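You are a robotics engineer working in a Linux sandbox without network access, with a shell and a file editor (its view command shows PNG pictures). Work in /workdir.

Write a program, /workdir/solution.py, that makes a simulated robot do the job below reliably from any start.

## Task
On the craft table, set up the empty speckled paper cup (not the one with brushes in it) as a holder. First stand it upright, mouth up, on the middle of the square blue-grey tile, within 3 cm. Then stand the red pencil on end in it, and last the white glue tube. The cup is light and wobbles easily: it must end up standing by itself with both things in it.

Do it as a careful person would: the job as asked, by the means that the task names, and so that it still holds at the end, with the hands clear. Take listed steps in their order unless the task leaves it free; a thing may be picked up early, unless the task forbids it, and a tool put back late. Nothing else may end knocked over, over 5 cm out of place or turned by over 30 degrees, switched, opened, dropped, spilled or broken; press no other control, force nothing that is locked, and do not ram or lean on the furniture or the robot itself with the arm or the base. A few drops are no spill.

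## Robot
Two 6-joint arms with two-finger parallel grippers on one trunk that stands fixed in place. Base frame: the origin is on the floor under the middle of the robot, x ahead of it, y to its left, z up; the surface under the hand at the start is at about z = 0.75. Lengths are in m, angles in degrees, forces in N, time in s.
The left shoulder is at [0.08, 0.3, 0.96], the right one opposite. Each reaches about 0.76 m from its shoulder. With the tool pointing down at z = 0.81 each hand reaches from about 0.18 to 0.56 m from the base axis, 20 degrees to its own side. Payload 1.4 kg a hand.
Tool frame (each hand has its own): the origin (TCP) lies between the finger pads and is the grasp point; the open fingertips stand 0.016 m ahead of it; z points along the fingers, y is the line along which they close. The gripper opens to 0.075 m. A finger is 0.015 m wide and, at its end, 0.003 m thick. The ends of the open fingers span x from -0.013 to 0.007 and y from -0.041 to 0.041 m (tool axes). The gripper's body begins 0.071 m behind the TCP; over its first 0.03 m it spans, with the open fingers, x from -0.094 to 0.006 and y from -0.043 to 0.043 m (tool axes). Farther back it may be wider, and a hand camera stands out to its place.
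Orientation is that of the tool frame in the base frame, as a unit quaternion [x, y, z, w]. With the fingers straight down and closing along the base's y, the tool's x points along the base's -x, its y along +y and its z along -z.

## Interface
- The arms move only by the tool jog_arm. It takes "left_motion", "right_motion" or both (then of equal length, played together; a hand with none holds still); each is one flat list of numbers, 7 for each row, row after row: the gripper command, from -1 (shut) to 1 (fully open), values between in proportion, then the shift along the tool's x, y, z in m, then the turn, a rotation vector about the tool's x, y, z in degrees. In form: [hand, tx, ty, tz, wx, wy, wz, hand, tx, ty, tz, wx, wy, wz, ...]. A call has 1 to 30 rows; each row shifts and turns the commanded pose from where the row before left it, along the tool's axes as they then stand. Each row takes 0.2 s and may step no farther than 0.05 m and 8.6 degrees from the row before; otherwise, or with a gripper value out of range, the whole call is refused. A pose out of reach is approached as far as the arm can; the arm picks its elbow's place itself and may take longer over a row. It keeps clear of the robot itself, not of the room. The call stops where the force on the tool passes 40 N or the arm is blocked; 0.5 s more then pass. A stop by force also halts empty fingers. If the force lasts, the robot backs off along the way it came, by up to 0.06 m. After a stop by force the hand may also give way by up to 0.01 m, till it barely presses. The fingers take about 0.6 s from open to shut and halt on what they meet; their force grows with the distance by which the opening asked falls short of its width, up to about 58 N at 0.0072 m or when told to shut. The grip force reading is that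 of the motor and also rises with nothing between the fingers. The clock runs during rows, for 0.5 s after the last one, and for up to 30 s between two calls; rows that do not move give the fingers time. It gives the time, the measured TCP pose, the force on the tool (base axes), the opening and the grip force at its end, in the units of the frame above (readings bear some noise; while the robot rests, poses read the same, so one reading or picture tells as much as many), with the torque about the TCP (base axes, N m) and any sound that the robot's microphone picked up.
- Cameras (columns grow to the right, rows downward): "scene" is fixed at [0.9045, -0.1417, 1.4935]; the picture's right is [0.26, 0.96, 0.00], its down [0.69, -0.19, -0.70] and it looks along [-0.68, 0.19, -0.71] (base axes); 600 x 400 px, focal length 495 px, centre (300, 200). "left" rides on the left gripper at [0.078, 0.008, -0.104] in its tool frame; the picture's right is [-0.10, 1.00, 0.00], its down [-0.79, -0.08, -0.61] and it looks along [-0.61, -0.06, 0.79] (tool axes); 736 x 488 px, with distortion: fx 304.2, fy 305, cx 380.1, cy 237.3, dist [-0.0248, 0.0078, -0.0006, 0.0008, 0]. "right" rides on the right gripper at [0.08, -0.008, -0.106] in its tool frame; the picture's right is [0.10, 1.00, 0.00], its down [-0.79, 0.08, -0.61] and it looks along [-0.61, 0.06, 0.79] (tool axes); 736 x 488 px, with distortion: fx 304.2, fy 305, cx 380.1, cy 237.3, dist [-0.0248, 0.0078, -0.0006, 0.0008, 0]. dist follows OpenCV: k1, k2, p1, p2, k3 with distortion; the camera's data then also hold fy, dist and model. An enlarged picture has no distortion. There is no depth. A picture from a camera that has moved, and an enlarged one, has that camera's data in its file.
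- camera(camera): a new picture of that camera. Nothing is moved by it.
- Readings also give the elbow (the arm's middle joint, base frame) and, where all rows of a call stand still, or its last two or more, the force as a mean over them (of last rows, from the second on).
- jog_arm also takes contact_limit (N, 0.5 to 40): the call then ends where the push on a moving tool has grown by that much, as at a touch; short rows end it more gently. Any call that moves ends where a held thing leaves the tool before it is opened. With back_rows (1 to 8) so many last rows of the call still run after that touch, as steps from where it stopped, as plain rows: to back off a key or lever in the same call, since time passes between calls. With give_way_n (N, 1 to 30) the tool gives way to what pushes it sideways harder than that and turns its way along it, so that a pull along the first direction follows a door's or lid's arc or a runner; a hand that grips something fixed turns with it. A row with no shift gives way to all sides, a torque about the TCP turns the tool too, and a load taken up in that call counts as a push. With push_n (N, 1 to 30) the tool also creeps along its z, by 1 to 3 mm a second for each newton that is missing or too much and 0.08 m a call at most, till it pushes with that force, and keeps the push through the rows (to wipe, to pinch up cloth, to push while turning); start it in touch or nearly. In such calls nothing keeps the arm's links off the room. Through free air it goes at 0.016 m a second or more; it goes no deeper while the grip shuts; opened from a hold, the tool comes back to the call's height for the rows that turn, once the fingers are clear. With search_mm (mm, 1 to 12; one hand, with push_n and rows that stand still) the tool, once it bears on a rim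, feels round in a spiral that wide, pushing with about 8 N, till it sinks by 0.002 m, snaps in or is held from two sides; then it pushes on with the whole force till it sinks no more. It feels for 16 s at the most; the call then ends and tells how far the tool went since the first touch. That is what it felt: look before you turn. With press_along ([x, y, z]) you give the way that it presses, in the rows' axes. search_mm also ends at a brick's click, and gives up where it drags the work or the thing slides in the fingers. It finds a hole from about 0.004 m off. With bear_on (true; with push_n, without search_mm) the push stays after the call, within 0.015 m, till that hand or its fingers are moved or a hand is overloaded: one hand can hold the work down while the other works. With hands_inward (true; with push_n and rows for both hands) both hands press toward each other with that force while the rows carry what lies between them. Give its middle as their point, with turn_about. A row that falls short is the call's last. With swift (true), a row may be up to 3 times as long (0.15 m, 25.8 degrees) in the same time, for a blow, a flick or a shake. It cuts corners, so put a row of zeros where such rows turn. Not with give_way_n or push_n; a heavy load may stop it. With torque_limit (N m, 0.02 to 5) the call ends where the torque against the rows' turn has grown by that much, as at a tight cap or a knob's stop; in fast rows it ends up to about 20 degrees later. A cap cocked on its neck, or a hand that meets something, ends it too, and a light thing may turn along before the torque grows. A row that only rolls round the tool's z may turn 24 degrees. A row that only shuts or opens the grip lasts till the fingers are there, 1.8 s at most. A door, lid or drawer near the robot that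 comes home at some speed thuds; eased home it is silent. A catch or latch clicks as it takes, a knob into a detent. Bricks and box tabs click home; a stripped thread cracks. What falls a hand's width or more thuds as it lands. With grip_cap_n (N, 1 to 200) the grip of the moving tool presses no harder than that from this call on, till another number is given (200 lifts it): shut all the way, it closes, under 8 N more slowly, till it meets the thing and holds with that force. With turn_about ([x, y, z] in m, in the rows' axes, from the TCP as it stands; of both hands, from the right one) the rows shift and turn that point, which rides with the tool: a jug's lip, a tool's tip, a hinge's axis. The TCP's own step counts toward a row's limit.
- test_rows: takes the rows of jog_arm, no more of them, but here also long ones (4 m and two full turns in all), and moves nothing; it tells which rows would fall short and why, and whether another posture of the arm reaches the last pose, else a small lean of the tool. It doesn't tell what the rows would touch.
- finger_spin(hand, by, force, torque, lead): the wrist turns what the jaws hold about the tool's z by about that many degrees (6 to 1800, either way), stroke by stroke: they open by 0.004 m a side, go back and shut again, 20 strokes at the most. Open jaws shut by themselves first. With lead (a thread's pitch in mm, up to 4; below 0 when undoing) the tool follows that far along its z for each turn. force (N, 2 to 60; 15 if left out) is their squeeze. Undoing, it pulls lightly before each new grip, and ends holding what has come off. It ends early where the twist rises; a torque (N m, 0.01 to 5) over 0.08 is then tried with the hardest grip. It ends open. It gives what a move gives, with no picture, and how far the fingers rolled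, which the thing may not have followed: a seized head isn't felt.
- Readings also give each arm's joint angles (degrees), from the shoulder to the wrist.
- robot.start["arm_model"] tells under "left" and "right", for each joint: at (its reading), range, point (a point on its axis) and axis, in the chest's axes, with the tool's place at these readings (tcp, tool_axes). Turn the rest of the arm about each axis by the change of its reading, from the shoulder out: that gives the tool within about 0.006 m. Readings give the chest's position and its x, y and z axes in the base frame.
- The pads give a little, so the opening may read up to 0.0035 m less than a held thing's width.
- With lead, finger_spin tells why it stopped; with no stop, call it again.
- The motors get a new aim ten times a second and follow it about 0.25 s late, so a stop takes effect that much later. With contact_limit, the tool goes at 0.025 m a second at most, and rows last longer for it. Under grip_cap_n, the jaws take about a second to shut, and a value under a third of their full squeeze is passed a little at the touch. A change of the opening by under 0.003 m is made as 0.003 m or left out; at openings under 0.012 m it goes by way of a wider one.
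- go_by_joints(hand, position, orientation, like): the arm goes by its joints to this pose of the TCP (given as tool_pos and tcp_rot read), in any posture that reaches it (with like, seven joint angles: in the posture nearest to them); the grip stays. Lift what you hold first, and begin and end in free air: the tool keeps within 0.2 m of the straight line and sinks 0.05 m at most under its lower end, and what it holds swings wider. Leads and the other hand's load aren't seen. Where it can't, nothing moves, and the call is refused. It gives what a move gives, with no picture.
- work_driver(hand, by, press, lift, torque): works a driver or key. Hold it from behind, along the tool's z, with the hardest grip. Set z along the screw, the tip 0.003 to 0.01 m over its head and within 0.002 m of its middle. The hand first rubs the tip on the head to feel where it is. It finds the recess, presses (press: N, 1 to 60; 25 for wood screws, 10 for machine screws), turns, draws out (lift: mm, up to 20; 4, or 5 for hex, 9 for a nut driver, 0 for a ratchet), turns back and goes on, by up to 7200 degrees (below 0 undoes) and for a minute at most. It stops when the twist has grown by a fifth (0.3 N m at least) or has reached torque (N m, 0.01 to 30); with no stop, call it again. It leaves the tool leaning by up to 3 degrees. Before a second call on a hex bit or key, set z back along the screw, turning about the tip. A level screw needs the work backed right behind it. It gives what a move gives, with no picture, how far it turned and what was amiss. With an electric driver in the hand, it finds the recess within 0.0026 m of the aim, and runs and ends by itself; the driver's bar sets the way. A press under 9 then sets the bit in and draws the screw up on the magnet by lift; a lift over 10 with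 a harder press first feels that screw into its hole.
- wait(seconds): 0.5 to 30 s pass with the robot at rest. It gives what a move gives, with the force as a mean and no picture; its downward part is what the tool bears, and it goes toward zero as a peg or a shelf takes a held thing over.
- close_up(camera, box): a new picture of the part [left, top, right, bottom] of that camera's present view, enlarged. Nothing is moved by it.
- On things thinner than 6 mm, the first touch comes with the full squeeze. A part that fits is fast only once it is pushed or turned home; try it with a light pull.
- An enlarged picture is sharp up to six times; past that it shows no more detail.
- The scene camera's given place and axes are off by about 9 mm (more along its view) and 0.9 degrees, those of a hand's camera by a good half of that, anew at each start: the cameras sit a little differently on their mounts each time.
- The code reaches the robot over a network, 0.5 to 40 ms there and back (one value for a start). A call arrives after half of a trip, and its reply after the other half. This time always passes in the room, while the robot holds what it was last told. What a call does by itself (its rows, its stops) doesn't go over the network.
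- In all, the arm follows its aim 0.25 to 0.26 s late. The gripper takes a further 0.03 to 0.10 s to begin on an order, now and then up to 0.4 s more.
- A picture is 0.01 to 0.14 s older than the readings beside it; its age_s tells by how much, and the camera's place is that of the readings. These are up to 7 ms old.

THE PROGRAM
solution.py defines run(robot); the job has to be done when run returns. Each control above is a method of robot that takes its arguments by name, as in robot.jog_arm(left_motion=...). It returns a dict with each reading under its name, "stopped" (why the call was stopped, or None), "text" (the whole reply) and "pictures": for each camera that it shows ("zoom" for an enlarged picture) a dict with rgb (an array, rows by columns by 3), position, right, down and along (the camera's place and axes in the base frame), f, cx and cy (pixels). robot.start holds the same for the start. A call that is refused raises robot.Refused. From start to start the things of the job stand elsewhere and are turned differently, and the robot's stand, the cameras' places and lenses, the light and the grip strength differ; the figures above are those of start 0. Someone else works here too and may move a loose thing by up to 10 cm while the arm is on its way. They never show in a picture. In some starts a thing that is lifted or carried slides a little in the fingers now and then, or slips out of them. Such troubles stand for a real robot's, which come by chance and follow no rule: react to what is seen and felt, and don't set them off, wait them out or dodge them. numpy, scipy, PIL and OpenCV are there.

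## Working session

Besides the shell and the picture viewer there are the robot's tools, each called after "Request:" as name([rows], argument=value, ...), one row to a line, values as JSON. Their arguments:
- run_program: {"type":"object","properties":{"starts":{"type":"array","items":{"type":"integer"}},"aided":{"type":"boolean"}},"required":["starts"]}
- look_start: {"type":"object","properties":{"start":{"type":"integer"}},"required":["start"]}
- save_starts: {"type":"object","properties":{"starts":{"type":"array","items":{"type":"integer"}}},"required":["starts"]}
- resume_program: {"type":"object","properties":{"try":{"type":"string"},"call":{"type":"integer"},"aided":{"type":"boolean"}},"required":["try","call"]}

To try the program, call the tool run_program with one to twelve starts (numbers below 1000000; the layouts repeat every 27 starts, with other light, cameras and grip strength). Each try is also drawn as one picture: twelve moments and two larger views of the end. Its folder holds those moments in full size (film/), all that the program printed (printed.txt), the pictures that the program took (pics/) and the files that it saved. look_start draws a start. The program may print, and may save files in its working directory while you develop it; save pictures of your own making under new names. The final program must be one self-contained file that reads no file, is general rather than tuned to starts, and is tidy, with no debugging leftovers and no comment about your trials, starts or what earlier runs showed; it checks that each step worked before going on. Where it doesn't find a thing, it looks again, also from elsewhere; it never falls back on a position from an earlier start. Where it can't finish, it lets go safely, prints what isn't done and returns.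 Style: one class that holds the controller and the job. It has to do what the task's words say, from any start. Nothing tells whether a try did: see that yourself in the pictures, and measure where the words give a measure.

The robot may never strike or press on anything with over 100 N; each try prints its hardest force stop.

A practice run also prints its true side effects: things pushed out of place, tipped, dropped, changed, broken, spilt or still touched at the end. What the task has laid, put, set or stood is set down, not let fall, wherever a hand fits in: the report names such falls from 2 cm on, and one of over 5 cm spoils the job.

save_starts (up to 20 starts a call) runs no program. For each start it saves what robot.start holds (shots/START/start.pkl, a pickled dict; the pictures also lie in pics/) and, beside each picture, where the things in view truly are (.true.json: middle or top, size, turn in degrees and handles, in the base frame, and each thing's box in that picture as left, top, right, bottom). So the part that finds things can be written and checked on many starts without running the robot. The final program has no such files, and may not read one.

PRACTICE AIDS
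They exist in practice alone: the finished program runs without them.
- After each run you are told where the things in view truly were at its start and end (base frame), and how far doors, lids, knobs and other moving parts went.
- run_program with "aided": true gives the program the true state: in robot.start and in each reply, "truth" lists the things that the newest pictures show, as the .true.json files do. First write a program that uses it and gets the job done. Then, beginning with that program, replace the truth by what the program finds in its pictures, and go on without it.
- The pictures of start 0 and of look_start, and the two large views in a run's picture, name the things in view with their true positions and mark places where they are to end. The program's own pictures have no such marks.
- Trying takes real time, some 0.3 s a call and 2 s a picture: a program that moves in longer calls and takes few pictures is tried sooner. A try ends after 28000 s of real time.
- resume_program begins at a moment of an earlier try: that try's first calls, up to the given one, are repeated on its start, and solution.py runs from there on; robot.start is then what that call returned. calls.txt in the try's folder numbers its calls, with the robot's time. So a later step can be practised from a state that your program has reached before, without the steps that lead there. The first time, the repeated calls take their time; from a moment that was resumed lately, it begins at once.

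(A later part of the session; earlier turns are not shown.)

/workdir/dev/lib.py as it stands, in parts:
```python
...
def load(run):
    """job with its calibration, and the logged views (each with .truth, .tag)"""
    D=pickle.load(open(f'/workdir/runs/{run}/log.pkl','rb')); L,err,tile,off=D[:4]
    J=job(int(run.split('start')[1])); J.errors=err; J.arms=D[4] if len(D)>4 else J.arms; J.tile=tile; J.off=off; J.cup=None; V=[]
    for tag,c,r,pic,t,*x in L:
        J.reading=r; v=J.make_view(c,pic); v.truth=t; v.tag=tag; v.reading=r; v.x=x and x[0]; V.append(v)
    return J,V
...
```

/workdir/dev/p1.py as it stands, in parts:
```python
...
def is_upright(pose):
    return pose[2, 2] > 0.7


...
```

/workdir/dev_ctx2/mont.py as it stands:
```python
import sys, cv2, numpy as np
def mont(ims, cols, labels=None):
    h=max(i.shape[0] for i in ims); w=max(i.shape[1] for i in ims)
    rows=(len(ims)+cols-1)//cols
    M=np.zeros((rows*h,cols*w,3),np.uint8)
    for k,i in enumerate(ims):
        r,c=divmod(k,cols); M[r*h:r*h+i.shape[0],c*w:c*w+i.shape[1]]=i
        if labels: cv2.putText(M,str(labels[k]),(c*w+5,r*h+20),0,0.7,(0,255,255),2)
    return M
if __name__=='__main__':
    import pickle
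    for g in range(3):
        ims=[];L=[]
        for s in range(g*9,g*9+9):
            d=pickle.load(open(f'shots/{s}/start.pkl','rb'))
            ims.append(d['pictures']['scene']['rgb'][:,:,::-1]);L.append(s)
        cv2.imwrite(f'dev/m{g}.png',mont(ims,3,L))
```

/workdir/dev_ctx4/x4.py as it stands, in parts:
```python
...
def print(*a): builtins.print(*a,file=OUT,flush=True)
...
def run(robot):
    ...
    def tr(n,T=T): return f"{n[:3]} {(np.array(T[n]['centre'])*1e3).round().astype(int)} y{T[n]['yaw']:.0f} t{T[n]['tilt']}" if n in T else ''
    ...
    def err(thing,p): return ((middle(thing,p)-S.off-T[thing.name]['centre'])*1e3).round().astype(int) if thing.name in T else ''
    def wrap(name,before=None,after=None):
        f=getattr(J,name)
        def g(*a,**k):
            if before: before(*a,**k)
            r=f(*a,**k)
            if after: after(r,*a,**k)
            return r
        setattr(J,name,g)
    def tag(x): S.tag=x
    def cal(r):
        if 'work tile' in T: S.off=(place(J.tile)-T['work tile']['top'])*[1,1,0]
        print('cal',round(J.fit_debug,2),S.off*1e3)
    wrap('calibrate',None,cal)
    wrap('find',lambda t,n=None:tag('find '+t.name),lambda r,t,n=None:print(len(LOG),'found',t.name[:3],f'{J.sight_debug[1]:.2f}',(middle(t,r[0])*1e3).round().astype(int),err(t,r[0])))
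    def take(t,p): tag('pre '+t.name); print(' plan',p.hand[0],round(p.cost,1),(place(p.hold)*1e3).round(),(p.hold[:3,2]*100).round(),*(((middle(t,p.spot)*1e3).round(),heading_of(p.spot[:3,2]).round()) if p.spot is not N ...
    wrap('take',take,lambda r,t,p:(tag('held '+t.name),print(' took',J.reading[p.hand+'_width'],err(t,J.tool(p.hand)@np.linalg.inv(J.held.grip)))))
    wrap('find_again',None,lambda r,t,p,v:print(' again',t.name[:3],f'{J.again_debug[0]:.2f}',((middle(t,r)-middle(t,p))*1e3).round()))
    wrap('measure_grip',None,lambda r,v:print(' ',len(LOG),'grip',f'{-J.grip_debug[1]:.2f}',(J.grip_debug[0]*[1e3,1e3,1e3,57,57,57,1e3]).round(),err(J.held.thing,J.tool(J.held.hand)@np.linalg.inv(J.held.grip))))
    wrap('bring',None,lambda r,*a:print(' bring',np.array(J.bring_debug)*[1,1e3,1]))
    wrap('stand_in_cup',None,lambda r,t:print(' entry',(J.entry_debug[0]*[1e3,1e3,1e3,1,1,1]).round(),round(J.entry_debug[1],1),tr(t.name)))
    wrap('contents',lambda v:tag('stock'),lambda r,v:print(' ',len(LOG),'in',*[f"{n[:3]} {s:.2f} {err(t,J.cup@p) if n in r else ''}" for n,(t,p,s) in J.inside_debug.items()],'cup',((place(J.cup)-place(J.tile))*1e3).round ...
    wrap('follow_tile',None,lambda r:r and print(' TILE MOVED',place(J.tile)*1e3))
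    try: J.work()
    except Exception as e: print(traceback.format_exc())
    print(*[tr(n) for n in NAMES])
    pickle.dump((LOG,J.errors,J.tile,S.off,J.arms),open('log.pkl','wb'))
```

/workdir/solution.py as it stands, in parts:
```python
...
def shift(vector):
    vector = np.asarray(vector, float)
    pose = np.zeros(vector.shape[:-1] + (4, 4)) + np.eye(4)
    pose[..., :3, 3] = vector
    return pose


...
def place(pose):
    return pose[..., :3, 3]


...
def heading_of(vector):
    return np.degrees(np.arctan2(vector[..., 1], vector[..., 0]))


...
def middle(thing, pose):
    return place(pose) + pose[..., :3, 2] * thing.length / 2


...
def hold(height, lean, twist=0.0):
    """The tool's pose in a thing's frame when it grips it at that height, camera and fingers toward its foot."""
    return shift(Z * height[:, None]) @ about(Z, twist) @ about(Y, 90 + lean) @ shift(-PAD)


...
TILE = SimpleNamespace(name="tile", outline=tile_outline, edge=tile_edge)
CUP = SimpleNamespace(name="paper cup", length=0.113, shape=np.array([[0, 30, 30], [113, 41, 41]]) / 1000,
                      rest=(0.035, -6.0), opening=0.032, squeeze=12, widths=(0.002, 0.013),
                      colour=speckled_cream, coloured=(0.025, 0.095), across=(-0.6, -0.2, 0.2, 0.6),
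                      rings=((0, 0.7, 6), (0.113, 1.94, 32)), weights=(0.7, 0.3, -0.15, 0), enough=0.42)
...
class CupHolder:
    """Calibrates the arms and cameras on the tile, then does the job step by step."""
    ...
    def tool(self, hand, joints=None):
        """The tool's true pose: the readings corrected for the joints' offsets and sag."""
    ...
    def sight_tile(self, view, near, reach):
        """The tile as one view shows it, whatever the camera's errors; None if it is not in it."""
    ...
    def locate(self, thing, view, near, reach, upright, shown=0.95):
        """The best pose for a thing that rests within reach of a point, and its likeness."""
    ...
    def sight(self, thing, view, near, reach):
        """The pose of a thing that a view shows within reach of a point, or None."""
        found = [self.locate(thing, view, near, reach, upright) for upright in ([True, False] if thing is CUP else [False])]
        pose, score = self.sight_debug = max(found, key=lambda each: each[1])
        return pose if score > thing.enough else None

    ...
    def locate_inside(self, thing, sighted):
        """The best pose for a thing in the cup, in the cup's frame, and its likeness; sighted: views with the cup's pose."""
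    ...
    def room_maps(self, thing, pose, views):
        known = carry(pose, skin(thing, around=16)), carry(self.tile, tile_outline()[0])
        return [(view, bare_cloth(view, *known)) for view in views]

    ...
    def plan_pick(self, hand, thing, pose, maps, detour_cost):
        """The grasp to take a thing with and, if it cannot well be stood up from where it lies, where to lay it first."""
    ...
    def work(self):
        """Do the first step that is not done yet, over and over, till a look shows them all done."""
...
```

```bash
            if np.abs(self.joints(hand) - before).max() < 0.15 * DEGREE:
                break

    # ------------------------------------------------------------ looking

    def make_view(self, camera, picture):
        view = read_picture(picture)
        view.camera = camera
        view.given = frame(picture["position"], [picture[axis] for axis in ("right", "down", "along")])
        covered = view.rgb.max(2) == 0
        if camera in HANDS:
            view.joints = self.joints(camera)
            covered |= gripper_mask(view, self.mount(camera), self.width(camera), 7 if self.calibrated else 24)
        view.hidden = np.where(covered, np.nan, 0).astype(np.float32)
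        view.eye = self.eye(view)
        balance(view)
        add_texture(view)
        return view

    def look(self, camera):
        if camera in HANDS:
            self.settle(camera)
        view = self.make_view(camera, self.robot.camera(camera=camera)["pictures"][camera])
        if camera in HANDS:
            self.views = [view] + self.views[:15]
        return view

    def look_at(self, hand, target, distance, tilt, heading=0.0, roll=0.0):
        """A view of a point from about that far, or from the nearest pose that the arm reaches; None if it cannot."""
        more_tilt, more_distance = grid([0, 8, 16, 24, 32, -8], [0, 0.04, -0.04, 0.08, 0.14])
        poses = pointing(target, self.azimuth(hand, target) + heading, tilt + more_tilt, roll)
        poses = poses @ shift(-Z * (distance + more_distance)[:, None])
        poses = shift(Z * self.lack_of_height(hand, poses)[:, None]) @ poses
        cost = np.abs(more_tilt) / 8 + np.abs(more_distance) / 0.04 + 100 * (self.solve(hand, poses)[1] < 3)
        if cost.min() >= 100:
            return None
        self.travel(hand, poses[cost.argmin()])
        return self.look(hand)

    # ------------------------------------------------------------ calibration

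    def sight_tile(self, view, near, reach):
        """The tile as one view shows it, whatever the camera's errors; None if it is not in it."""
        ticks = np.arange(-reach - 0.1, reach + 0.1, 0.003)
        pose, score = search_tile(view, near[0] + ticks, near[1] + ticks)
        if self.tile is not None:
            pose = pose @ about(Z, 90 * np.round((heading_of(self.tile[:3, 0]) - heading_of(pose[:3, 0])) / 90))
        fit = fit_tile(view, pose, np.repeat([0.02, 0.1], 3), (14, 10, 6, 3, 2) if view.camera in HANDS else (6, 3, 2))
        return fit if score > 0.3 and fit.hits > 45 and fit.share > 0.7 else None

    def find_tile(self):
        """Place the tile roughly: by the scene camera, else by the hands' cameras. Gives the scene camera's edges."""
        fit = self.sight_tile(self.look("scene"), np.mean(SEARCH_PLACES, 0), 0.3)
        sightings = [fit.edges] if fit else []
        for x, y in SEARCH_PLACES:
            if fit:
                break
            hand = HANDS[y < 0]
            view = self.look_at(hand, np.array([x, y, TABLE]), 0.25, 20)
            fit = view and self.sight_tile(view, [x, y], 0.2)
            self.park(hand)
        if not fit:
            raise RuntimeError("the tile is nowhere to be seen")
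        self.tile = level(fit.pose)
        return sightings

    def adjust(self, sightings, tips):
        """Find the errors of the arms and cameras that best explain the tile's edges and the fingertips' pixels.

        Tells how far (pixels) the edges are then off in the worst view.
        """
        spread, guess = np.r_[ARM_SPREAD, ARM_SPREAD, SCENE_SPREAD, 0.05, 0.05, 0.2], self.tile
        open_tips = np.array([finger(OPEN, side)[TIP] for side in (-1, 1)])

        def tile_misses(scaled):
            values = scaled * spread
            self.errors = {"left": values[:15], "right": values[15:30], "scene": values[30:36]}
            self.tile = guess @ shift([*values[36:38], 0]) @ turn(Z * values[38])
            return [edge_misses(edges, self.eye(edges.view), self.tile) for edges in sightings]

        def misses(scaled):
            of_tile = np.concatenate(tile_misses(scaled))
            of_tips = [project(lens, self.mount(hand), open_tips) - pixels for hand, (lens, pixels) in tips.items()]
            return np.r_[of_tile / 2, np.ravel(of_tips) * 2, scaled]

        scaled = least_squares(misses, np.zeros(len(spread))).x
        scaled = least_squares(misses, scaled, loss="soft_l1", f_scale=2).x
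        return max(np.median(np.abs(part)) for part in tile_misses(scaled))

    def calibrate(self):
        """Let both hands look at the tile from several sides, and work out the arms' and cameras' errors."""
        self.tile, self.views = None, []
        self.errors = {name: 0 * values for name, values in self.errors.items()}
        sightings, tips = self.find_tile(), {}
        for hand in HANDS[::-1]:
            self.opening[hand] = OPEN
            views = [self.look_at(hand, place(self.tile), distance, tilt, outward(hand) * heading, outward(hand) * roll)
                     for distance, tilt, heading, roll in CALIBRATION_VIEWS]
            self.park(hand)
            views = [view for view in views if view]
            fits = [fit for fit in (self.sight_tile(view, place(self.tile), 0.08) for view in views) if fit]
            if len(fits) < 3:
                raise RuntimeError(f"the {hand} hand did not see the tile well enough")
            sightings += [fit.edges for fit in fits]
            tips[hand] = views[0].lens, fingertip_pixels(views, self.mount(hand))
        if self.adjust(sightings, tips) > 1.5:
            raise RuntimeError("the views of the tile do not agree")
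        for view in self.views:
            view.eye = self.eye(view)
        self.calibrated = True

    def follow_tile(self):
        """Tells whether the tile has been moved, and takes its new pose if so."""
        view = self.look("scene")
        fit = self.sight_tile(view, place(self.tile), 0.12)
        fit = fit and fit_tile(view, level(fit.pose), np.array([0.02, 0.02, 0, 0, 0, 0.1]))
        moved = bool(fit) and fit.share > 0.7 and np.linalg.norm(place(fit.pose) - place(self.tile)) > 0.01
        if moved:
            self.tile = fit.pose
        return moved
EOF
cat > dev/p3.py <<'EOF'

    # ------------------------------------------------------------ finding

    def over_tile(self, points, margin=0.0):
        return np.abs((points - place(self.tile)) @ self.tile[:3, :2]).max(-1) < TILE_SIDE / 2 + margin

    def resting(self, thing, upright, values):
        """Poses of a thing on the table or the tile, from rows of x, y and heading."""
        x, y, heading = values.T
        poses = shift(np.c_[x, y, 0 * x + TABLE]) if upright else lying(thing, x, y, heading)
        return shift(Z * TILE_THICK * self.over_tile(middle(thing, poses))[:, None]) @ poses

    def locate(self, thing, view, near, reach, upright, shown=0.95):
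        """The best pose for a thing that rests within reach of a point, and its likeness."""
        ticks = np.arange(-reach, reach, 0.004)
        cells = np.transpose(grid(near[0] + ticks, near[1] + ticks, [0]))
        farthest = (2 if thing is CUP else 1.3) * (view.eye[2, 3] - TABLE)
        cells = cells[np.linalg.norm((cells - place(view.eye))[:, :2], axis=1) < farthest]
        if not len(cells):
            return self.resting(thing, upright, np.array([[near[0], near[1], 0]]))[0], 0.0
        colour = blur(thing.colour(view), 560 * radius(thing, 0.05)) + view.hidden
        promise = sample(colour, pixels_of(view, middle(thing, self.resting(thing, upright, cells))))
        cells = cells[np.argsort(-promise)[:5000 if upright else 1500]]
        headings = [0] if upright else np.arange(0, 180, 4) if thing is PENCIL else np.arange(0, 360, 8)

        def cost(sigma):
            score = likeness(view, thing, shown, sigma)
            return lambda values: -score(self.resting(thing, upright, values))

        sharp, seeds = cost(0.8), (cells[:, None] + np.outer(headings, Z)).reshape(-1, 3)
        best, least = minimise(sharp, fittest(cost(2.0), seeds, 300), [0.003, 0.003, 3], keep=60)
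        for flip in () if upright else (0, 180):
            seeds = best + Z * flip + np.outer(np.arange(-0.04, 0.04, 0.002), about(Z, best[2])[:3, 0])
            best, least = min((best, least), minimise(sharp, seeds, [0.002, 0.002, 2]), key=lambda found: found[1])
        return self.resting(thing, upright, best[None])[0], -least

    def sight(self, thing, view, near, reach):
        """The pose of a thing that a view shows within reach of a point, or None."""
        stances = (True, False) if thing is CUP else (False,)
        found = [self.locate(thing, view, near, reach, upright) for upright in stances]
        pose, score = max(found, key=lambda each: each[1])
        return pose if score > thing.enough else None

    def places_to_look(self, thing, near):
        """Where a thing is expected, where the latest views showed it, then all over the table."""
        if near is not None:
            yield near
        for view in self.views:
            pose = self.sight(thing, view, place(view.eye), 0.45)
            if pose is not None:
                yield middle(thing, pose)
                break
        yield from (np.array([x, y, TABLE]) for x, y in SEARCH_PLACES)

    def hands_for(self, thing, point):
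        """Both hands, the one on the point's side first; the cup is rather taken with the left."""
        return HANDS if point[1] > (-0.1 if thing is CUP else self.tile[1, 3]) else HANDS[::-1]

    def find(self, thing, near=None):
        """The pose of a thing, and two views from nearby that agree on it."""
        for target in self.places_to_look(thing, near):
            views = []
            for _ in range(4):
                hand = self.hands_for(thing, target)[0]
                self.park(other(hand))
                self.opening[hand] = NARROW
                roll = 55 * outward(hand) * (-1) ** len(views)
                view = self.look_at(hand, target, 0.21 - 0.02 * len(views), 20 if thing is CUP else 8, 0, roll)
                pose = view and self.sight(thing, view, target, 0.35)
                if pose is None:
                    break
                agrees = np.linalg.norm(middle(thing, pose) - target) < (0.015 if views else 0.06)
                views, target = views + [view] if agrees else [], middle(thing, pose)
                if len(views) == 2:
                    return pose, views
        raise RuntimeError(f"the {thing.name} is nowhere to be seen")

    def find_again(self, thing, pose, view):
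        """A thing's pose from a view that may show only a part of it; it has to be about where it was."""
        found, score = self.locate(thing, view, middle(thing, pose), 0.02, is_upright(pose), shown=0.5)
        if is_upright(pose):
            found = shift(place(found) - place(pose)) @ pose
        elif thing is PENCIL and found[:3, 2] @ pose[:3, 2] < 0:
            found = found @ end_for_end(thing)
        moved = np.linalg.norm(middle(thing, found) - middle(thing, pose))
        if score < 0.75 * thing.enough or moved > 0.016 or found[:3, 2] @ pose[:3, 2] < 0.98:
            raise RuntimeError(f"the {thing.name} is no longer where it was")
        return found

    def measure_grip(self, views):
        """See how the held thing sits in the fingers now. Tells how far its ends have moved."""
        thing, tool, in_tool = self.held.thing, self.tool(self.held.hand), np.linalg.inv(self.held.grip)
        # Its shift and turn at the pads, and its slide along its own axis.
        spread = np.array([0.004, 0.004, 0.004, 0.05, 0.25, 0.05, 0.01 if thing is CUP else 0.04])

        def poses(values):
            return tool @ shift(PAD) @ nudge(values[:, :6]) @ shift(-PAD) @ in_tool @ shift(Z * values[:, 6:])

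        def cost(sigma):
            scores = [likeness(view, thing, 0.25 if thing is PENCIL else 0.45, sigma) for view in views if view]
            return lambda values: (0.03 * np.log1p((values / spread) ** 2).sum(1)
                                   - np.mean([score(poses(values)) for score in scores], 0))

        swings, slides = np.arange(-0.9, 0.91, 0.03), np.linspace(-2.5, 2.5, 41) * spread[6]
        seeds = fittest(cost(2.5), np.transpose(grid([0], [-0.004, 0, 0.004], [0], [0], swings, [0], slides)), 200)
        best = minimise(cost(0.8), seeds, [0.002, 0.002, 0.002, 0.02, 0.02, 0.02, 0.003], keep=50, rounds=11)[0]
        now = poses(best[None])[0]
        self.held.grip = np.linalg.inv(now) @ tool
        return np.linalg.norm(ends(thing, now) - ends(thing, tool @ in_tool), axis=1).max()

    def look_into_cup(self, views):
        """See where the cup is and what stands in it, from the views of it and one more from the other hand."""
        hand = other(views[0].camera)
        self.park(other(hand))
        self.opening[hand] = NARROW
        extra = self.look_at(hand, place(self.cup) + Z * 0.1, 0.16, 12, 0, 70 * outward(hand))
        sighted = []
        for view in filter(None, views + [extra]):
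            pose, score = self.locate(CUP, view, place(self.cup), 0.015, True, shown=0.7)
            if score > 0.85 * CUP.enough:
                sighted.append((view, pose))
        if not sighted:
            raise RuntimeError("the paper cup is no longer where it was")
        self.cup = shift(np.mean([place(pose) for _, pose in sighted], 0))
        expected, self.inside = self.inside, {}
        for thing in (PENCIL, TUBE):
            if thing.name in self.handled:
                pose, score = self.locate_inside(thing, sighted)
                if score > (0.42 if thing.name in expected else 0.5):
                    self.inside[thing.name] = thing, self.cup @ pose

    def locate_inside(self, thing, sighted):
        """The best pose for a thing in the cup, in the cup's frame, and its likeness; sighted: (view, cup's pose)."""

        def poses(values):
            """From rows of: where it meets the floor, where it passes the rim, its twist, whether it is upside down."""
            foot, rim = (xy / np.maximum(np.linalg.norm(xy, axis=1, keepdims=True) / most, 1)
                         for xy, most in ((values[:, :2], 0.026), (values[:, 2:4], 0.039)))
            axis = unit(np.c_[rim - foot, np.full(len(values), CUP.length - CUP_FLOOR)])
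            lean = turn(unit(np.cross(Z, axis)) * np.arccos(axis[:, 2:]))
            flip = np.where(values[:, 5, None, None] > 0, end_for_end(thing), np.eye(4))
            return shift(np.c_[foot, np.full(len(values), CUP_FLOOR)]) @ lean @ about(Z, values[:, 4]) @ flip

        def cost(sigma):
            scores = [(likeness(view, thing, 0.5, sigma, cup), cup) for view, cup in sighted]
            return lambda values: -np.sort([score(cup @ poses(values)) for score, cup in scores], 0)[-2:].mean(0)

        foot, rim = np.arange(-0.024, 0.025, 0.008), np.arange(-0.039, 0.04, 0.006)
        twists, flips = ([0], [0]) if thing is PENCIL else ([0, 60, 120], [0, 1])
        seeds = np.transpose(grid(foot, foot, rim, rim, twists, flips))
        seeds = seeds[(np.hypot(seeds[:, 0], seeds[:, 1]) < 0.028) & (np.hypot(seeds[:, 2], seeds[:, 3]) < 0.042)]
        best, least = minimise(cost(0.8), fittest(cost(2.5), seeds, 300), [0.004, 0.004, 0.003, 0.003, 20, 0], keep=50)
        return poses(best[None])[0], -least
EOF
cat > dev/p4.py <<'EOF'

    # ------------------------------------------------------------ planning

    def room_maps(self, thing, pose, views):
        known = carry(pose, skin(thing, around=16)), carry(self.tile, tile_outline()[0])
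        return [(view, bare_cloth(view, *known)) for view in views]

    def near_cup(self, points, margin, itself=True, size=0.0):
        """A cost for each set of points, or balls of that size, nearer than the margin to the cup or what is in it."""
        things = list(self.inside.values()) + ([(CUP, self.cup)] if itself and self.cup is not None else [])
        gaps = [gap(thing, pose, points).min(-1) - size for thing, pose in things]
        return sum((60 * np.maximum(1 - each / margin, 0) ** 2 for each in gaps), np.zeros(points.shape[:-2]))

    def clutter_cost(self, thing, points, maps):
        """How badly each set of points fits among the things on the table; the lowest points count most."""
        low = np.interp(points[..., 2] - TABLE, [0.008, 0.016], [1, 0])
        cost = np.maximum(crowding(maps, points, 0.012 - 0.006 * low), low * self.over_tile(points, 0.005))
        return (cost * (0.4 + 5 * low)).sum(-1) + self.near_cup(points, 0.025, thing is not CUP)

    def reach_cost(self, hand, poses, rise=0.05):
        """Nothing for poses that the arm reaches with ease and its wrist clear of the cup, also that much higher."""
        joints, margin = self.solve(hand, np.stack([poses, shift(Z * rise) @ poses]))
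        crowded = self.near_cup(self.wrist(hand, joints), 0.03, size=WRIST_RADIUS).max(0)
        return np.interp(margin.min(0), [-1, 0, 8], [1000, 3, 0]) + 3 * crowded

    def grasps(self, hand, thing, poses, holds):
        """The tool's poses for the holds on a thing; on a thin one the fingertips just touch what it lies on."""
        grasps = poses @ holds
        if thing is CUP:
            return grasps
        ground = middle(thing, poses)[..., 2] - thing.rest[0]
        lowest = carry(grasps, self.body(hand, thing.opening))[..., 2].min(-1)
        return shift(Z * (ground - lowest)[..., None]) @ grasps

    def grasp_cost(self, hand, thing, grasps, maps):
        points = carry(grasps, self.body(hand, thing.opening))
        return self.clutter_cost(thing, points, maps) + 1e4 * np.maximum(TABLE - 0.004 - points[..., 2].min(-1), 0)

    def plan_direct(self, hand, thing, pose, maps):
        """The best hold for taking a thing from where it is and standing it up."""
        holds, awkward = standing_holds(thing)
        poses = pose[None]
        if is_upright(pose):
            swing = np.arange(-40, 41, 10.0)
            poses = shift(place(pose)) @ about(Z, self.azimuth(hand, place(pose)) + swing)
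            awkward = awkward + np.abs(swing)[:, None] / 10 + 6 * (holds[:, 1, 3] * outward(hand) < 0)
        grasps = self.grasps(hand, thing, poses[:, None], holds)
        cost = awkward + self.grasp_cost(hand, thing, grasps, maps) + self.reach_cost(hand, grasps)
        turned, best = np.unravel_index(cost.argmin(), cost.shape)
        return SimpleNamespace(cost=cost.min(), hand=hand, pose=poses[turned], hold=holds[best], spot=None)

    def handy_spots(self, hand, thing, pose, maps):
        """Poses on bare cloth near a lying thing from which it could well be stood up, with their costs."""
        steps, here = np.arange(-0.16, 0.161, 0.02), middle(thing, pose)
        dx, dy, swing = grid(steps, steps, np.arange(-180, 180, 10))
        spots = lying(thing, here[0] + dx, here[1] + dy, heading_of(pose[:3, 2]) + swing)
        along, across = grid(np.linspace(-0.008, thing.length + 0.008, 12), [-1, 0, 1])
        footprint = np.c_[0 * along, across * (radius(thing, along) + 0.008), along]
        cost = 10 * np.hypot(dx, dy) + np.abs(swing) / 90 + self.clutter_cost(thing, carry(spots, footprint), maps)
        kept = cost.argsort()[:1500]
        spots, cost = spots[kept], cost[kept]

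        holds, awkward = standing_holds(thing)
        grasps = self.grasps(hand, thing, spots[:, None], holds[awkward < 1.1])
        cost = cost[:, None] + awkward[awkward < 1.1] + self.grasp_cost(hand, thing, grasps, maps)
        kept = np.unravel_index(cost.argsort(None)[:2500], cost.shape)
        spots, cost = spots[kept[0]], cost[kept] + self.reach_cost(hand, grasps[kept])
        kept = cost.argsort()[:100]
        return spots[kept], cost[kept]

    def plan_detour(self, hand, thing, pose, maps, surcharge):
        """The best hold for taking a lying thing, and the handier spot to lay it on."""
        holds, first = moving_holds(thing)
        grasps = self.grasps(hand, thing, pose, holds)
        first = first + self.grasp_cost(hand, thing, grasps, maps) + self.reach_cost(hand, grasps)
        kept = first.argsort()[:8]
        holds, first = holds[kept], first[kept]
        spots, cost = self.handy_spots(hand, thing, pose, maps)
        grasps = self.grasps(hand, thing, spots[:, None], holds)
        cost = cost[:, None] + first + self.grasp_cost(hand, thing, grasps, maps) + self.reach_cost(hand, grasps)
        spot, best = np.unravel_index(cost.argmin(), cost.shape)
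        return SimpleNamespace(cost=cost.min() + surcharge, hand=hand, pose=pose, hold=holds[best], spot=spots[spot])

    def plan_pick(self, thing, pose, views, surcharge):
        """The hand and hold to take a thing with and, if that is better by the surcharge, a spot to lay it on first."""
        maps, plans = self.room_maps(thing, pose, views), []
        for hand in self.hands_for(thing, middle(thing, pose)):
            plans.append(self.plan_direct(hand, thing, pose, maps))
            if not is_upright(pose) and plans[-1].cost >= surcharge + 1:
                plans.append(self.plan_detour(hand, thing, pose, maps, surcharge))
            best = min(plans, key=lambda plan: plan.cost)
            if best.cost < 40:
                break
        if best.cost > 500:
            raise RuntimeError(f"the {thing.name} is where neither hand can take it")
        return best

    def plan_entry(self):
        """The tool's pose that stands the held thing in the cup, leaning away from the hand, and the pose above it."""
        hand, thing, in_tool = self.held.hand, self.held.thing, np.linalg.inv(self.held.grip)
        foot, top = sorted(ends(thing, in_tool), key=lambda end: -end[0] - end[2])
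        load, body = carry(in_tool, skin(thing)), self.body(hand, self.width(hand) + 0.008)
        azimuth, floor = self.azimuth(hand, place(self.cup)), place(self.cup) + Z * CUP_FLOOR

        def poses(values):
            x, y, drop, heading, tilt, roll = values.T
            return pointing(floor + np.c_[x, y, np.abs(drop)], azimuth + heading, tilt, roll) @ shift(-foot)

        def cost(values):
            tool = poses(values)
            axis, own = tool[:, :3, :3] @ unit(top - foot), carry(tool, load) - place(self.cup)
            past_wall = np.hypot(own[..., 0], own[..., 1]) - radius(CUP, own[..., 2]) + 0.001
            past_wall = np.where(own[..., 2] < CUP.length + 0.015, past_wall, -1).max(-1)
            lean = np.degrees(np.arccos(axis[:, 2]))
            total = 60 * np.maximum(past_wall / 0.008 + 1, 0) ** 2 + ((lean - thing.lean) / 6) ** 2
            total += (values[:, 2] / 0.008) ** 2 + (values[:, 3] / 25) ** 2 + (values[:, 5] / 12) ** 2
            total += (np.hypot(*(values[:, :2] - thing.foot * unit(axis[:, :2])).T) / 0.01) ** 2
            for lifted in (tool, shift(Z * 0.03) @ tool, shift(Z * 0.06) @ tool):
                total += self.near_cup(carry(lifted, body), 0.011)
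                for neighbour, pose in self.inside.values():
                    total += 6 * np.maximum(1 - gap(neighbour, pose, carry(lifted, load)).min(-1) / 0.008, 0) ** 2
            promising = total <= np.percentile(total, 25)
            total[promising] += self.reach_cost(hand, tool[promising], 0.12)
            return total + 2000 * ~promising

        offsets = [-0.012, 0, 0.012]
        seeds = np.transpose(grid(offsets, offsets, [0.002, 0.015, 0.03], [-25, 0, 25], range(10, 85, 8), [0]))
        best, least = minimise(cost, seeds, [0.005, 0.005, 0.005, 10, 5, 6])
        entry, drop = poses(best[None])[0], abs(best[2])
        if least > 200 or drop > 0.026:
            raise RuntimeError(f"the {thing.name} sits so in the fingers that it cannot go into the cup")
        return entry, shift(Z * (CUP.length + 0.012 - CUP_FLOOR - drop)) @ entry

    def plan_standing(self):
        """The pose on the tile's middle at which the held cup is easiest to set down."""
        hand, grip, swing = self.held.hand, self.held.grip, np.arange(-30, 31, 10.0)
        headings = self.azimuth(hand, place(self.tile)) - heading_of(grip[:3, 2]) + swing
        poses = shift(place(self.tile)) @ about(Z, headings)
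        return poses[(self.reach_cost(hand, poses @ grip, 0.06) + np.abs(swing) / 10).argmin()]

    # ------------------------------------------------------------ handling

    def check_grip(self):
        least, most = self.held.thing.widths
        if not least < self.width(self.held.hand) < most:
            raise RuntimeError(f"the {self.held.thing.name} is not between the fingers")

    def press_down(self, hand):
        """Seat the fingertips on the table; friction in the joints may hold them above it."""
        self.jog(hand, [self.as_read(hand)] * 5, push_n=2, press_along=(-self.tool(hand)[2, :3]).tolist())

    def take(self, thing, plan):
        """Look at the thing again on the way down, grip it and lift it a little."""
        hand = plan.hand
        self.park(other(hand))
        self.opening[hand] = thing.opening
        self.travel(hand, shift(Z * 0.045) @ self.grasps(hand, thing, plan.pose, plan.hold))
        pose = self.find_again(thing, plan.pose, self.look(hand))
        grasp = self.grasps(hand, thing, pose, plan.hold)
        self.move(hand, shift(Z * 0.028) @ grasp, speed=0.06, within=0.002)
        self.find_again(thing, pose, self.look(hand))
        if thing is CUP:
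            self.move(hand, grasp, speed=0.05, within=0.002)
        else:
            self.move(hand, shift(Z * 0.012) @ grasp, speed=0.05, within=0.002)
            self.move(hand, grasp, speed=0.03)
            self.press_down(hand)
        self.grip(hand, 0, grip_cap_n=thing.squeeze)
        self.held = SimpleNamespace(hand=hand, thing=thing, grip=np.linalg.inv(pose) @ self.tool(hand), source=pose)
        self.check_grip()
        self.handled.add(thing.name)
        if thing is CUP:
            self.cup, self.inside = None, {}
        self.move(hand, shift(Z * LIFT) @ self.tool(hand), speed=0.05, within=0.004)
        self.check_grip()

    def is_clear(self, goal):
        """Whether the hand and its load can go straight to a pose without meeting anything."""
        hand, thing = self.held.hand, self.held.thing
        way = self.line(hand, goal, 0.05) @ np.linalg.inv(self.as_read(hand)) @ self.tool(hand)
        points = carry(way, np.vstack([self.body(hand), carry(np.linalg.inv(self.held.grip), skin(thing))]))
        maps = self.room_maps(thing, self.held.source, self.views)
        blocked = (crowding(maps, points, 0.003) * (points[..., 2] > TABLE + 0.04)).sum(-1)
        crowded = self.near_cup(points, 0.02) + self.reach_cost(hand, way, 0)
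        return blocked.max() < 4.5 and crowded.max() < 8 and points[..., 2].min() > TABLE + 0.01

    def bring(self, pose):
        """Carry the held thing to just above a pose: low if the way is clear, else over everything."""
        goal = shift(Z * LIFT) @ pose @ self.held.grip
        if self.is_clear(goal):
            self.move(self.held.hand, goal, speed=0.08, within=0.003)
        else:
            self.travel(self.held.hand, goal, speed=0.12)
        self.check_grip()

    def set_down(self, pose):
        """Lower the held thing to a pose, let go and lift the hand off it."""
        hand, thing = self.held.hand, self.held.thing
        goal = shift(-Z * 0.001) @ pose @ self.held.grip
        goal[2, 3] += max(TABLE - 0.003 - carry(goal, self.body(hand))[:, 2].min(), 0)
        self.move(hand, goal, speed=0.03, within=0.002)
        self.held = None
        self.grip(hand, thing.opening)
        self.move(hand, shift(Z * 0.05) @ self.tool(hand), speed=0.08)

    def withdraw(self, hand):
        """Draw the open fingers back off a thing, and the more upward the less room the arm has for that."""
        back, up = np.array([[0.06, 0.045, 0.03, 0], [0, 0.015, 0.035, 0.06]])[..., None]
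        poses = shift(Z * up) @ self.tool(hand) @ shift(-Z * back)
        self.move(hand, poses[np.argmax(self.solve(hand, poses)[1] > 1)], speed=0.05)

    def pick(self, thing, pose, views):
        """Take a thing so that it can be stood up, laying it down in a handier place first where that is needed."""
        for surcharge in (3, 18, 63):
            plan = self.plan_pick(thing, pose, views, surcharge)
            self.take(thing, plan)
            if plan.spot is None:
                return
            self.bring(plan.spot)
            self.set_down(plan.spot)
            pose, views = self.find(thing, middle(thing, plan.spot))
        raise RuntimeError(f"the {thing.name} does not come to lie so that it can be stood up")

    def put_back(self):
        """Lay the held thing down where it was taken from, or just open the hand if it has been lost."""
        held = self.held
        try:
            self.check_grip()
            self.travel(held.hand, shift(Z * LIFT) @ held.source @ held.grip, speed=0.12)
            self.set_down(held.source)
        except RuntimeError:
            self.held = None
            self.grip(held.hand, held.thing.opening)

    def clear_away(self):
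        """Leave both hands empty and away from the work."""
        try:
            if self.held:
                self.put_back()
            self.park_both()
        except (RuntimeError, self.robot.Refused) as trouble:
            print(f"Could not clear the hands away: {trouble}.")

    # ------------------------------------------------------------ the job

    def stand_cup(self, pose, views):
        """Stand the cup, with whatever is in it already, on the middle of the tile."""
        contents = self.inside
        self.pick(CUP, pose, views)
        hand, watcher = self.held.hand, other(self.held.hand)
        self.follow_tile()
        self.bring(self.plan_standing())
        if self.follow_tile():
            self.bring(self.plan_standing())
        self.measure_grip([self.look(hand), self.look_at(watcher, place(self.tile) + Z * 0.08, 0.2, 40)])
        standing = self.plan_standing()
        self.move(hand, shift(Z * 0.012) @ standing @ self.held.grip, speed=0.05, within=0.003)
        self.check_grip()
        self.set_down(standing)
        self.cup = shift(place(self.tile))
        moved = self.cup @ np.linalg.inv(pose)
        self.inside = {name: (thing, moved @ was) for name, (thing, was) in contents.items()}

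    def stand_in_cup(self, thing):
        """Take a thing, see with both hands' cameras how it hangs over the cup, and lower it to the cup's floor."""
        self.pick(thing, *self.find(thing))
        hand, watcher = self.held.hand, other(self.held.hand)
        self.look_at(watcher, place(self.cup) + Z * 0.17, 0.19, 48)
        entry, above = self.plan_entry()
        for _ in range(3):
            self.travel(hand, shift(Z * self.lack_of_height(hand, above)) @ above, speed=0.12)
            self.check_grip()
            views = [self.look(hand), self.look(watcher)]
            slid = self.measure_grip(views)
            entry, above = self.plan_entry()
            if slid < 0.012:
                break
        self.find_again(CUP, self.cup, views[1])
        self.move(hand, shift(Z * 0.02) @ above, speed=0.06, within=0.003)
        self.move(hand, shift(Z * 0.04) @ entry, speed=0.06, within=0.002)
        self.jog(hand, self.line(hand, entry, 0.03))
        if self.miss(hand, entry) > 0.012:
            raise RuntimeError(f"the {thing.name} met something on its way into the cup")
        self.move(hand, entry, speed=0.03, within=0.003)
        self.check_grip()
        self.inside[thing.name] = thing, self.tool(hand) @ np.linalg.inv(self.held.grip)
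        self.held = None
        self.grip(hand, self.width(hand) + 0.008)
        self.withdraw(hand)

    def off_centre(self):
        return np.linalg.norm((place(self.cup) - place(self.tile))[:2])

    def take_stock(self):
        """See how far the job is done. Gives the cup's pose and the views of it."""
        self.done = []
        self.park_both()
        self.follow_tile()
        pose, views = self.find(CUP, None if self.cup is None else middle(CUP, self.cup))
        self.cup = pose
        if not is_upright(pose):
            self.inside = {}
            return pose, views
        if PENCIL.name in self.handled:
            self.look_into_cup(views)
        if self.off_centre() < (0.022 if self.inside else 0.014):
            self.done = [CUP.name, *self.inside]
        return pose, views

    def missing(self):
        return [thing for thing in (CUP, PENCIL, TUBE) if thing.name not in self.done]

    def work(self):
        """Do the first step that is not done yet, over and over, till a look shows them all done."""
        for rounds_left in range(ROUNDS, -1, -1):
            try:
                if not self.calibrated:
                    self.calibrate()
                pose, views = self.take_stock()
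                if not self.missing() or not rounds_left:
                    break
                if self.missing()[0] is CUP:
                    self.stand_cup(pose, views)
                else:
                    self.stand_in_cup(self.missing()[0])
            except (RuntimeError, ValueError, IndexError, self.robot.Refused) as trouble:
                print(f"Trouble: {trouble}.")
                self.clear_away()
        self.clear_away()
        if self.missing():
            print("Not done: standing the " + ", the ".join(thing.name for thing in self.missing()) + ".")
        else:
            print("Done: the cup stands on the tile with the pencil and the glue tube in it.")
EOF
cat dev/p[0-9].py dev/tail.py > /tmp/final.py; awk 'length>120{print FILENAME": "FNR": "length}' /tmp/final.py; wc -l /tmp/final.py; python -m pyflakes /tmp/final.py 2>&1 | head; cat dev/lib.py dev/sm.sh
```

```text
1323 /tmp/final.py
python3.13: No module named pyflakes
import sys,pickle,time,types,glob,os; sys.path.insert(0,'/workdir/dev')
from mont import mont
m=types.ModuleType('m'); exec(compile(''.join(open(f).read() for f in sorted(glob.glob('/workdir/dev/p[0-9].py'))),'all','exec'),m.__dict__); globals().update({k:v for k,v in m.__dict__.items() if k[:2]!='__'})
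np.set_printoptions(precision=1,suppress=True,linewidth=190)
def job(s): return CupHolder(SimpleNamespace(start=pickle.load(open(f'/workdir/shots/{s%27 if s>39 else s}/start.pkl','rb'))))
def load(run):
    """job with its calibration, and the logged views (each with .truth, .tag)"""
    D=pickle.load(open(f'/workdir/runs/{run}/log.pkl','rb')); L,err,tile,off=D[:4]
    J=job(int(run.split('start')[1])); J.errors=err; J.arms=D[4] if len(D)>4 else J.arms; J.tile=tile; J.off=off; J.cup=None; V=[]
    for tag,c,r,pic,t,*x in L:
        J.reading=r; v=J.make_view(c,pic); v.truth=t; v.tag=tag; v.reading=r; v.x=x and x[0]; V.append(v)
    return J,V
def true(J,thing,v):
    t=v.truth[thing.name]; c=np.array(t['centre'])+J.off
    if thing is CUP: return shift([c[0],c[1],TABLE if c[2]<.809 else TABLE+.006])
    p=lying(thing,c[0],c[1],t['yaw']+(0 if thing is PENCIL else 90))
    return p@shift(Z*.002) if thing is TUBE else p
def show(v,gain=1.25): return np.clip(v.rgb[...,::-1]*gain,0,255).astype(np.uint8).copy()
def draw(im,v,thing,p,col=(0,255,0),k=1):
    e=((place(v.eye)-place(p))@p[:3,:3])[None]
    z,part=np.hstack([grid(np.linspace(0,1,14)*thing.length,[-1,1])]+[grid([z],np.linspace(-q,q,c)) for z,q,c in thing.rings])
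    for q in project(v.lens,v.eye,carry(p,surface(thing,e,z,part)[0])): cv2.circle(im,((q+.5)*k-.5).round().astype(int).clip(-999,4999),1,col,-1)
    return im
# compact summaries
for d in "$@"; do echo "== $d"; awk '/again/{printf "%s:%s ",$2,$3; next} /found pap/{next} {print}' runs/$d/out.txt | sed -E 's/ +/ /g; s/\. / /g; s/\.\]/]/g; s/\[ /[/g' | grep -v -E "^Done" | tr '\n' '|' | sed -E 's/\| ?([0-9]+ found|Trouble)/\n\1/g'; echo; done
```

```bash
cd /workdir && python - <<'EOF'
import sys; sys.path.insert(0,'dev')
s=open('dev/x4.py').read()
a=s.index("    def tag(x)"); b=s.index("    try: J.work()")
s=s[:a]+'''    def tag(x): S.tag=x
    G=globals(); mini=G['minimise']
    def minimise_(*a,**k): S.min=mini(*a,**k); return S.min
    G['minimise']=minimise_; S.loc=[]; S.ins=[]
    wrap('adjust',None,lambda r,*a:setattr(S,'fit',r))
    wrap('locate',None,lambda r,*a,**k:S.loc.append(r[1]))
    wrap('locate_inside',None,lambda r,t,v:S.ins.append((t,*r)))
    def cal(r):
        if 'work tile' in T: S.off=(place(J.tile)-T['work tile']['top'])*[1,1,0]
        print('cal',round(S.fit,2),S.off*1e3)
    wrap('calibrate',None,cal)
    wrap('find',lambda t,n=None:tag('find '+t.name),lambda r,t,n=None:print(len(LOG),'found',t.name[:3],f'{max(S.loc[-2 if t is CUP else -1:]):.2f}',(middle(t,r[0])*1e3).round().astype(int),err(t,r[0]),'LYING' if t is CUP and not is_upright(r[0]) else ''))
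    def take(t,p): tag('pre '+t.name); print(' plan',p.hand[0],round(p.cost,1),(place(p.hold)*1e3).round(),(p.hold[:3,2]*100).round(),*(((middle(t,p.spot)*1e3).round(),heading_of(p.spot[:3,2]).round()) if p.spot is not None else ()))
    wrap('take',take,lambda r,t,p:(tag('held '+t.name),print(' took',J.reading[p.hand+'_width'],err(t,J.tool(p.hand)@np.linalg.inv(J.held.grip)))))
    wrap('find_again',None,lambda r,t,p,v:print(' again',t.name[:3],f'{S.loc[-1]:.2f}',((middle(t,r)-middle(t,p))*1e3).round()))
    wrap('measure_grip',None,lambda r,v:print(' ',len(LOG),'grip',f'{-S.min[1]:.2f}',(S.min[0]*[1e3,1e3,1e3,57,57,57,1e3]).round(),err(J.held.thing,J.tool(J.held.hand)@np.linalg.inv(J.held.grip))))
    wrap('is_clear',None,lambda r,*a:print(' low' if r else ' HIGH'))
    wrap('plan_entry',None,lambda r:setattr(S,'entry',S.min))
    wrap('stand_in_cup',None,lambda r,t:print(' entry',(S.entry[0]*[1e3,1e3,1e3,1,1,1]).round(),round(S.entry[1],1),tr(t.name)))
    wrap('look_into_cup',lambda v:(tag('stock'),S.ins.clear()),lambda r,v:print(' ',len(LOG),'in',*[f"{t.name[:3]} {s:.2f} {err(t,J.cup@p) if t.name in J.inside else ''}" for t,p,s in S.ins],'cup',((place(J.cup)-place(J.tile))*1e3).round()))
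    wrap('follow_tile',None,lambda r:r and print(' TILE MOVED',place(J.tile)*1e3))
    if 'fault' in G: fault(J,T,S,wrap,tr)
'''+s[b:]
open('dev/x4.py','w').write(s)
s=open('dev/lib.py').read().replace("J.cup=None; V=[]","J.cup=None; J.calibrated=True; V=[]"); open('dev/lib.py','w').write(s)
EOF
cat > dev/t30.py <<'EOF'
# new code against the old code on logged views
from lib import *
import lib
o=types.ModuleType('o'); exec(compile(''.join(open(f).read() for f in sorted(glob.glob('/workdir/dev_ctx4/p[0-9].py'))),'old','exec'),o.__dict__)
J,V=load('016_start80'); O=o.CupHolder(SimpleNamespace(start=J.robot.start)); O.errors,O.arms,O.tile,O.reading=J.errors,J.arms,J.tile,J.reading
for i,n in ((12,'CUP'),(24,'PENCIL'),(37,'TUBE')):
    t,u=getattr(m,n),getattr(o,n); v=V[i]
    a=J.sight(t,v,place(v.eye),.35); b=O.sight(u,v,place(v.eye),.35); print(n,np.abs(a-b).max()*1e3)
    J.cup=O.cup=a if n=='CUP' else shift(place(J.tile))
    p=J.plan_pick(t,a,V[i-1:i+1],3); q=O.plan_pick(p.hand,u,a,O.room_maps(u,a,V[i-1:i+1]),3); print(p.cost,q.cost,np.abs(p.hold-q.hold).max(),p.spot is None or np.abs(p.spot-q.spot).max())
for i in (0,2,7):
    a=J.sight_tile(V[i],place(J.tile),.08); b=O.sight_tile(V[i],place(J.tile),.08); print(a.hits,b.hits,np.abs(a.pose-b.pose).max())
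s=[(v,J.locate(CUP,v,place(J.tile),.015,True,shown=.7)[0]) for v in V[48:51]]
print([(J.locate_inside(getattr(m,n),s)[1],O.locate_inside(getattr(o,n),s)[1]) for n in ('PENCIL','TUBE')])
EOF
cd dev && python t30.py; cd ..; cat dev/p[0-9].py dev/x4.py > solution.py
```

```text
CUP 0.0
0.2282462337605439 0.2282462337605439 0.0 True
PENCIL 0.0
3.645891677661823 3.645891677661823 0.0 True
TUBE 0.0
13.074785379928949 13.074785379928949 0.0 0.0
96 96 0.0
79 79 0.0
80 80 0.0
[(np.float64(0.7538533339520493), np.float64(0.7538533339520388)), (np.float64(0.6839079655696509), np.float64(0.6839079655701595))]
```

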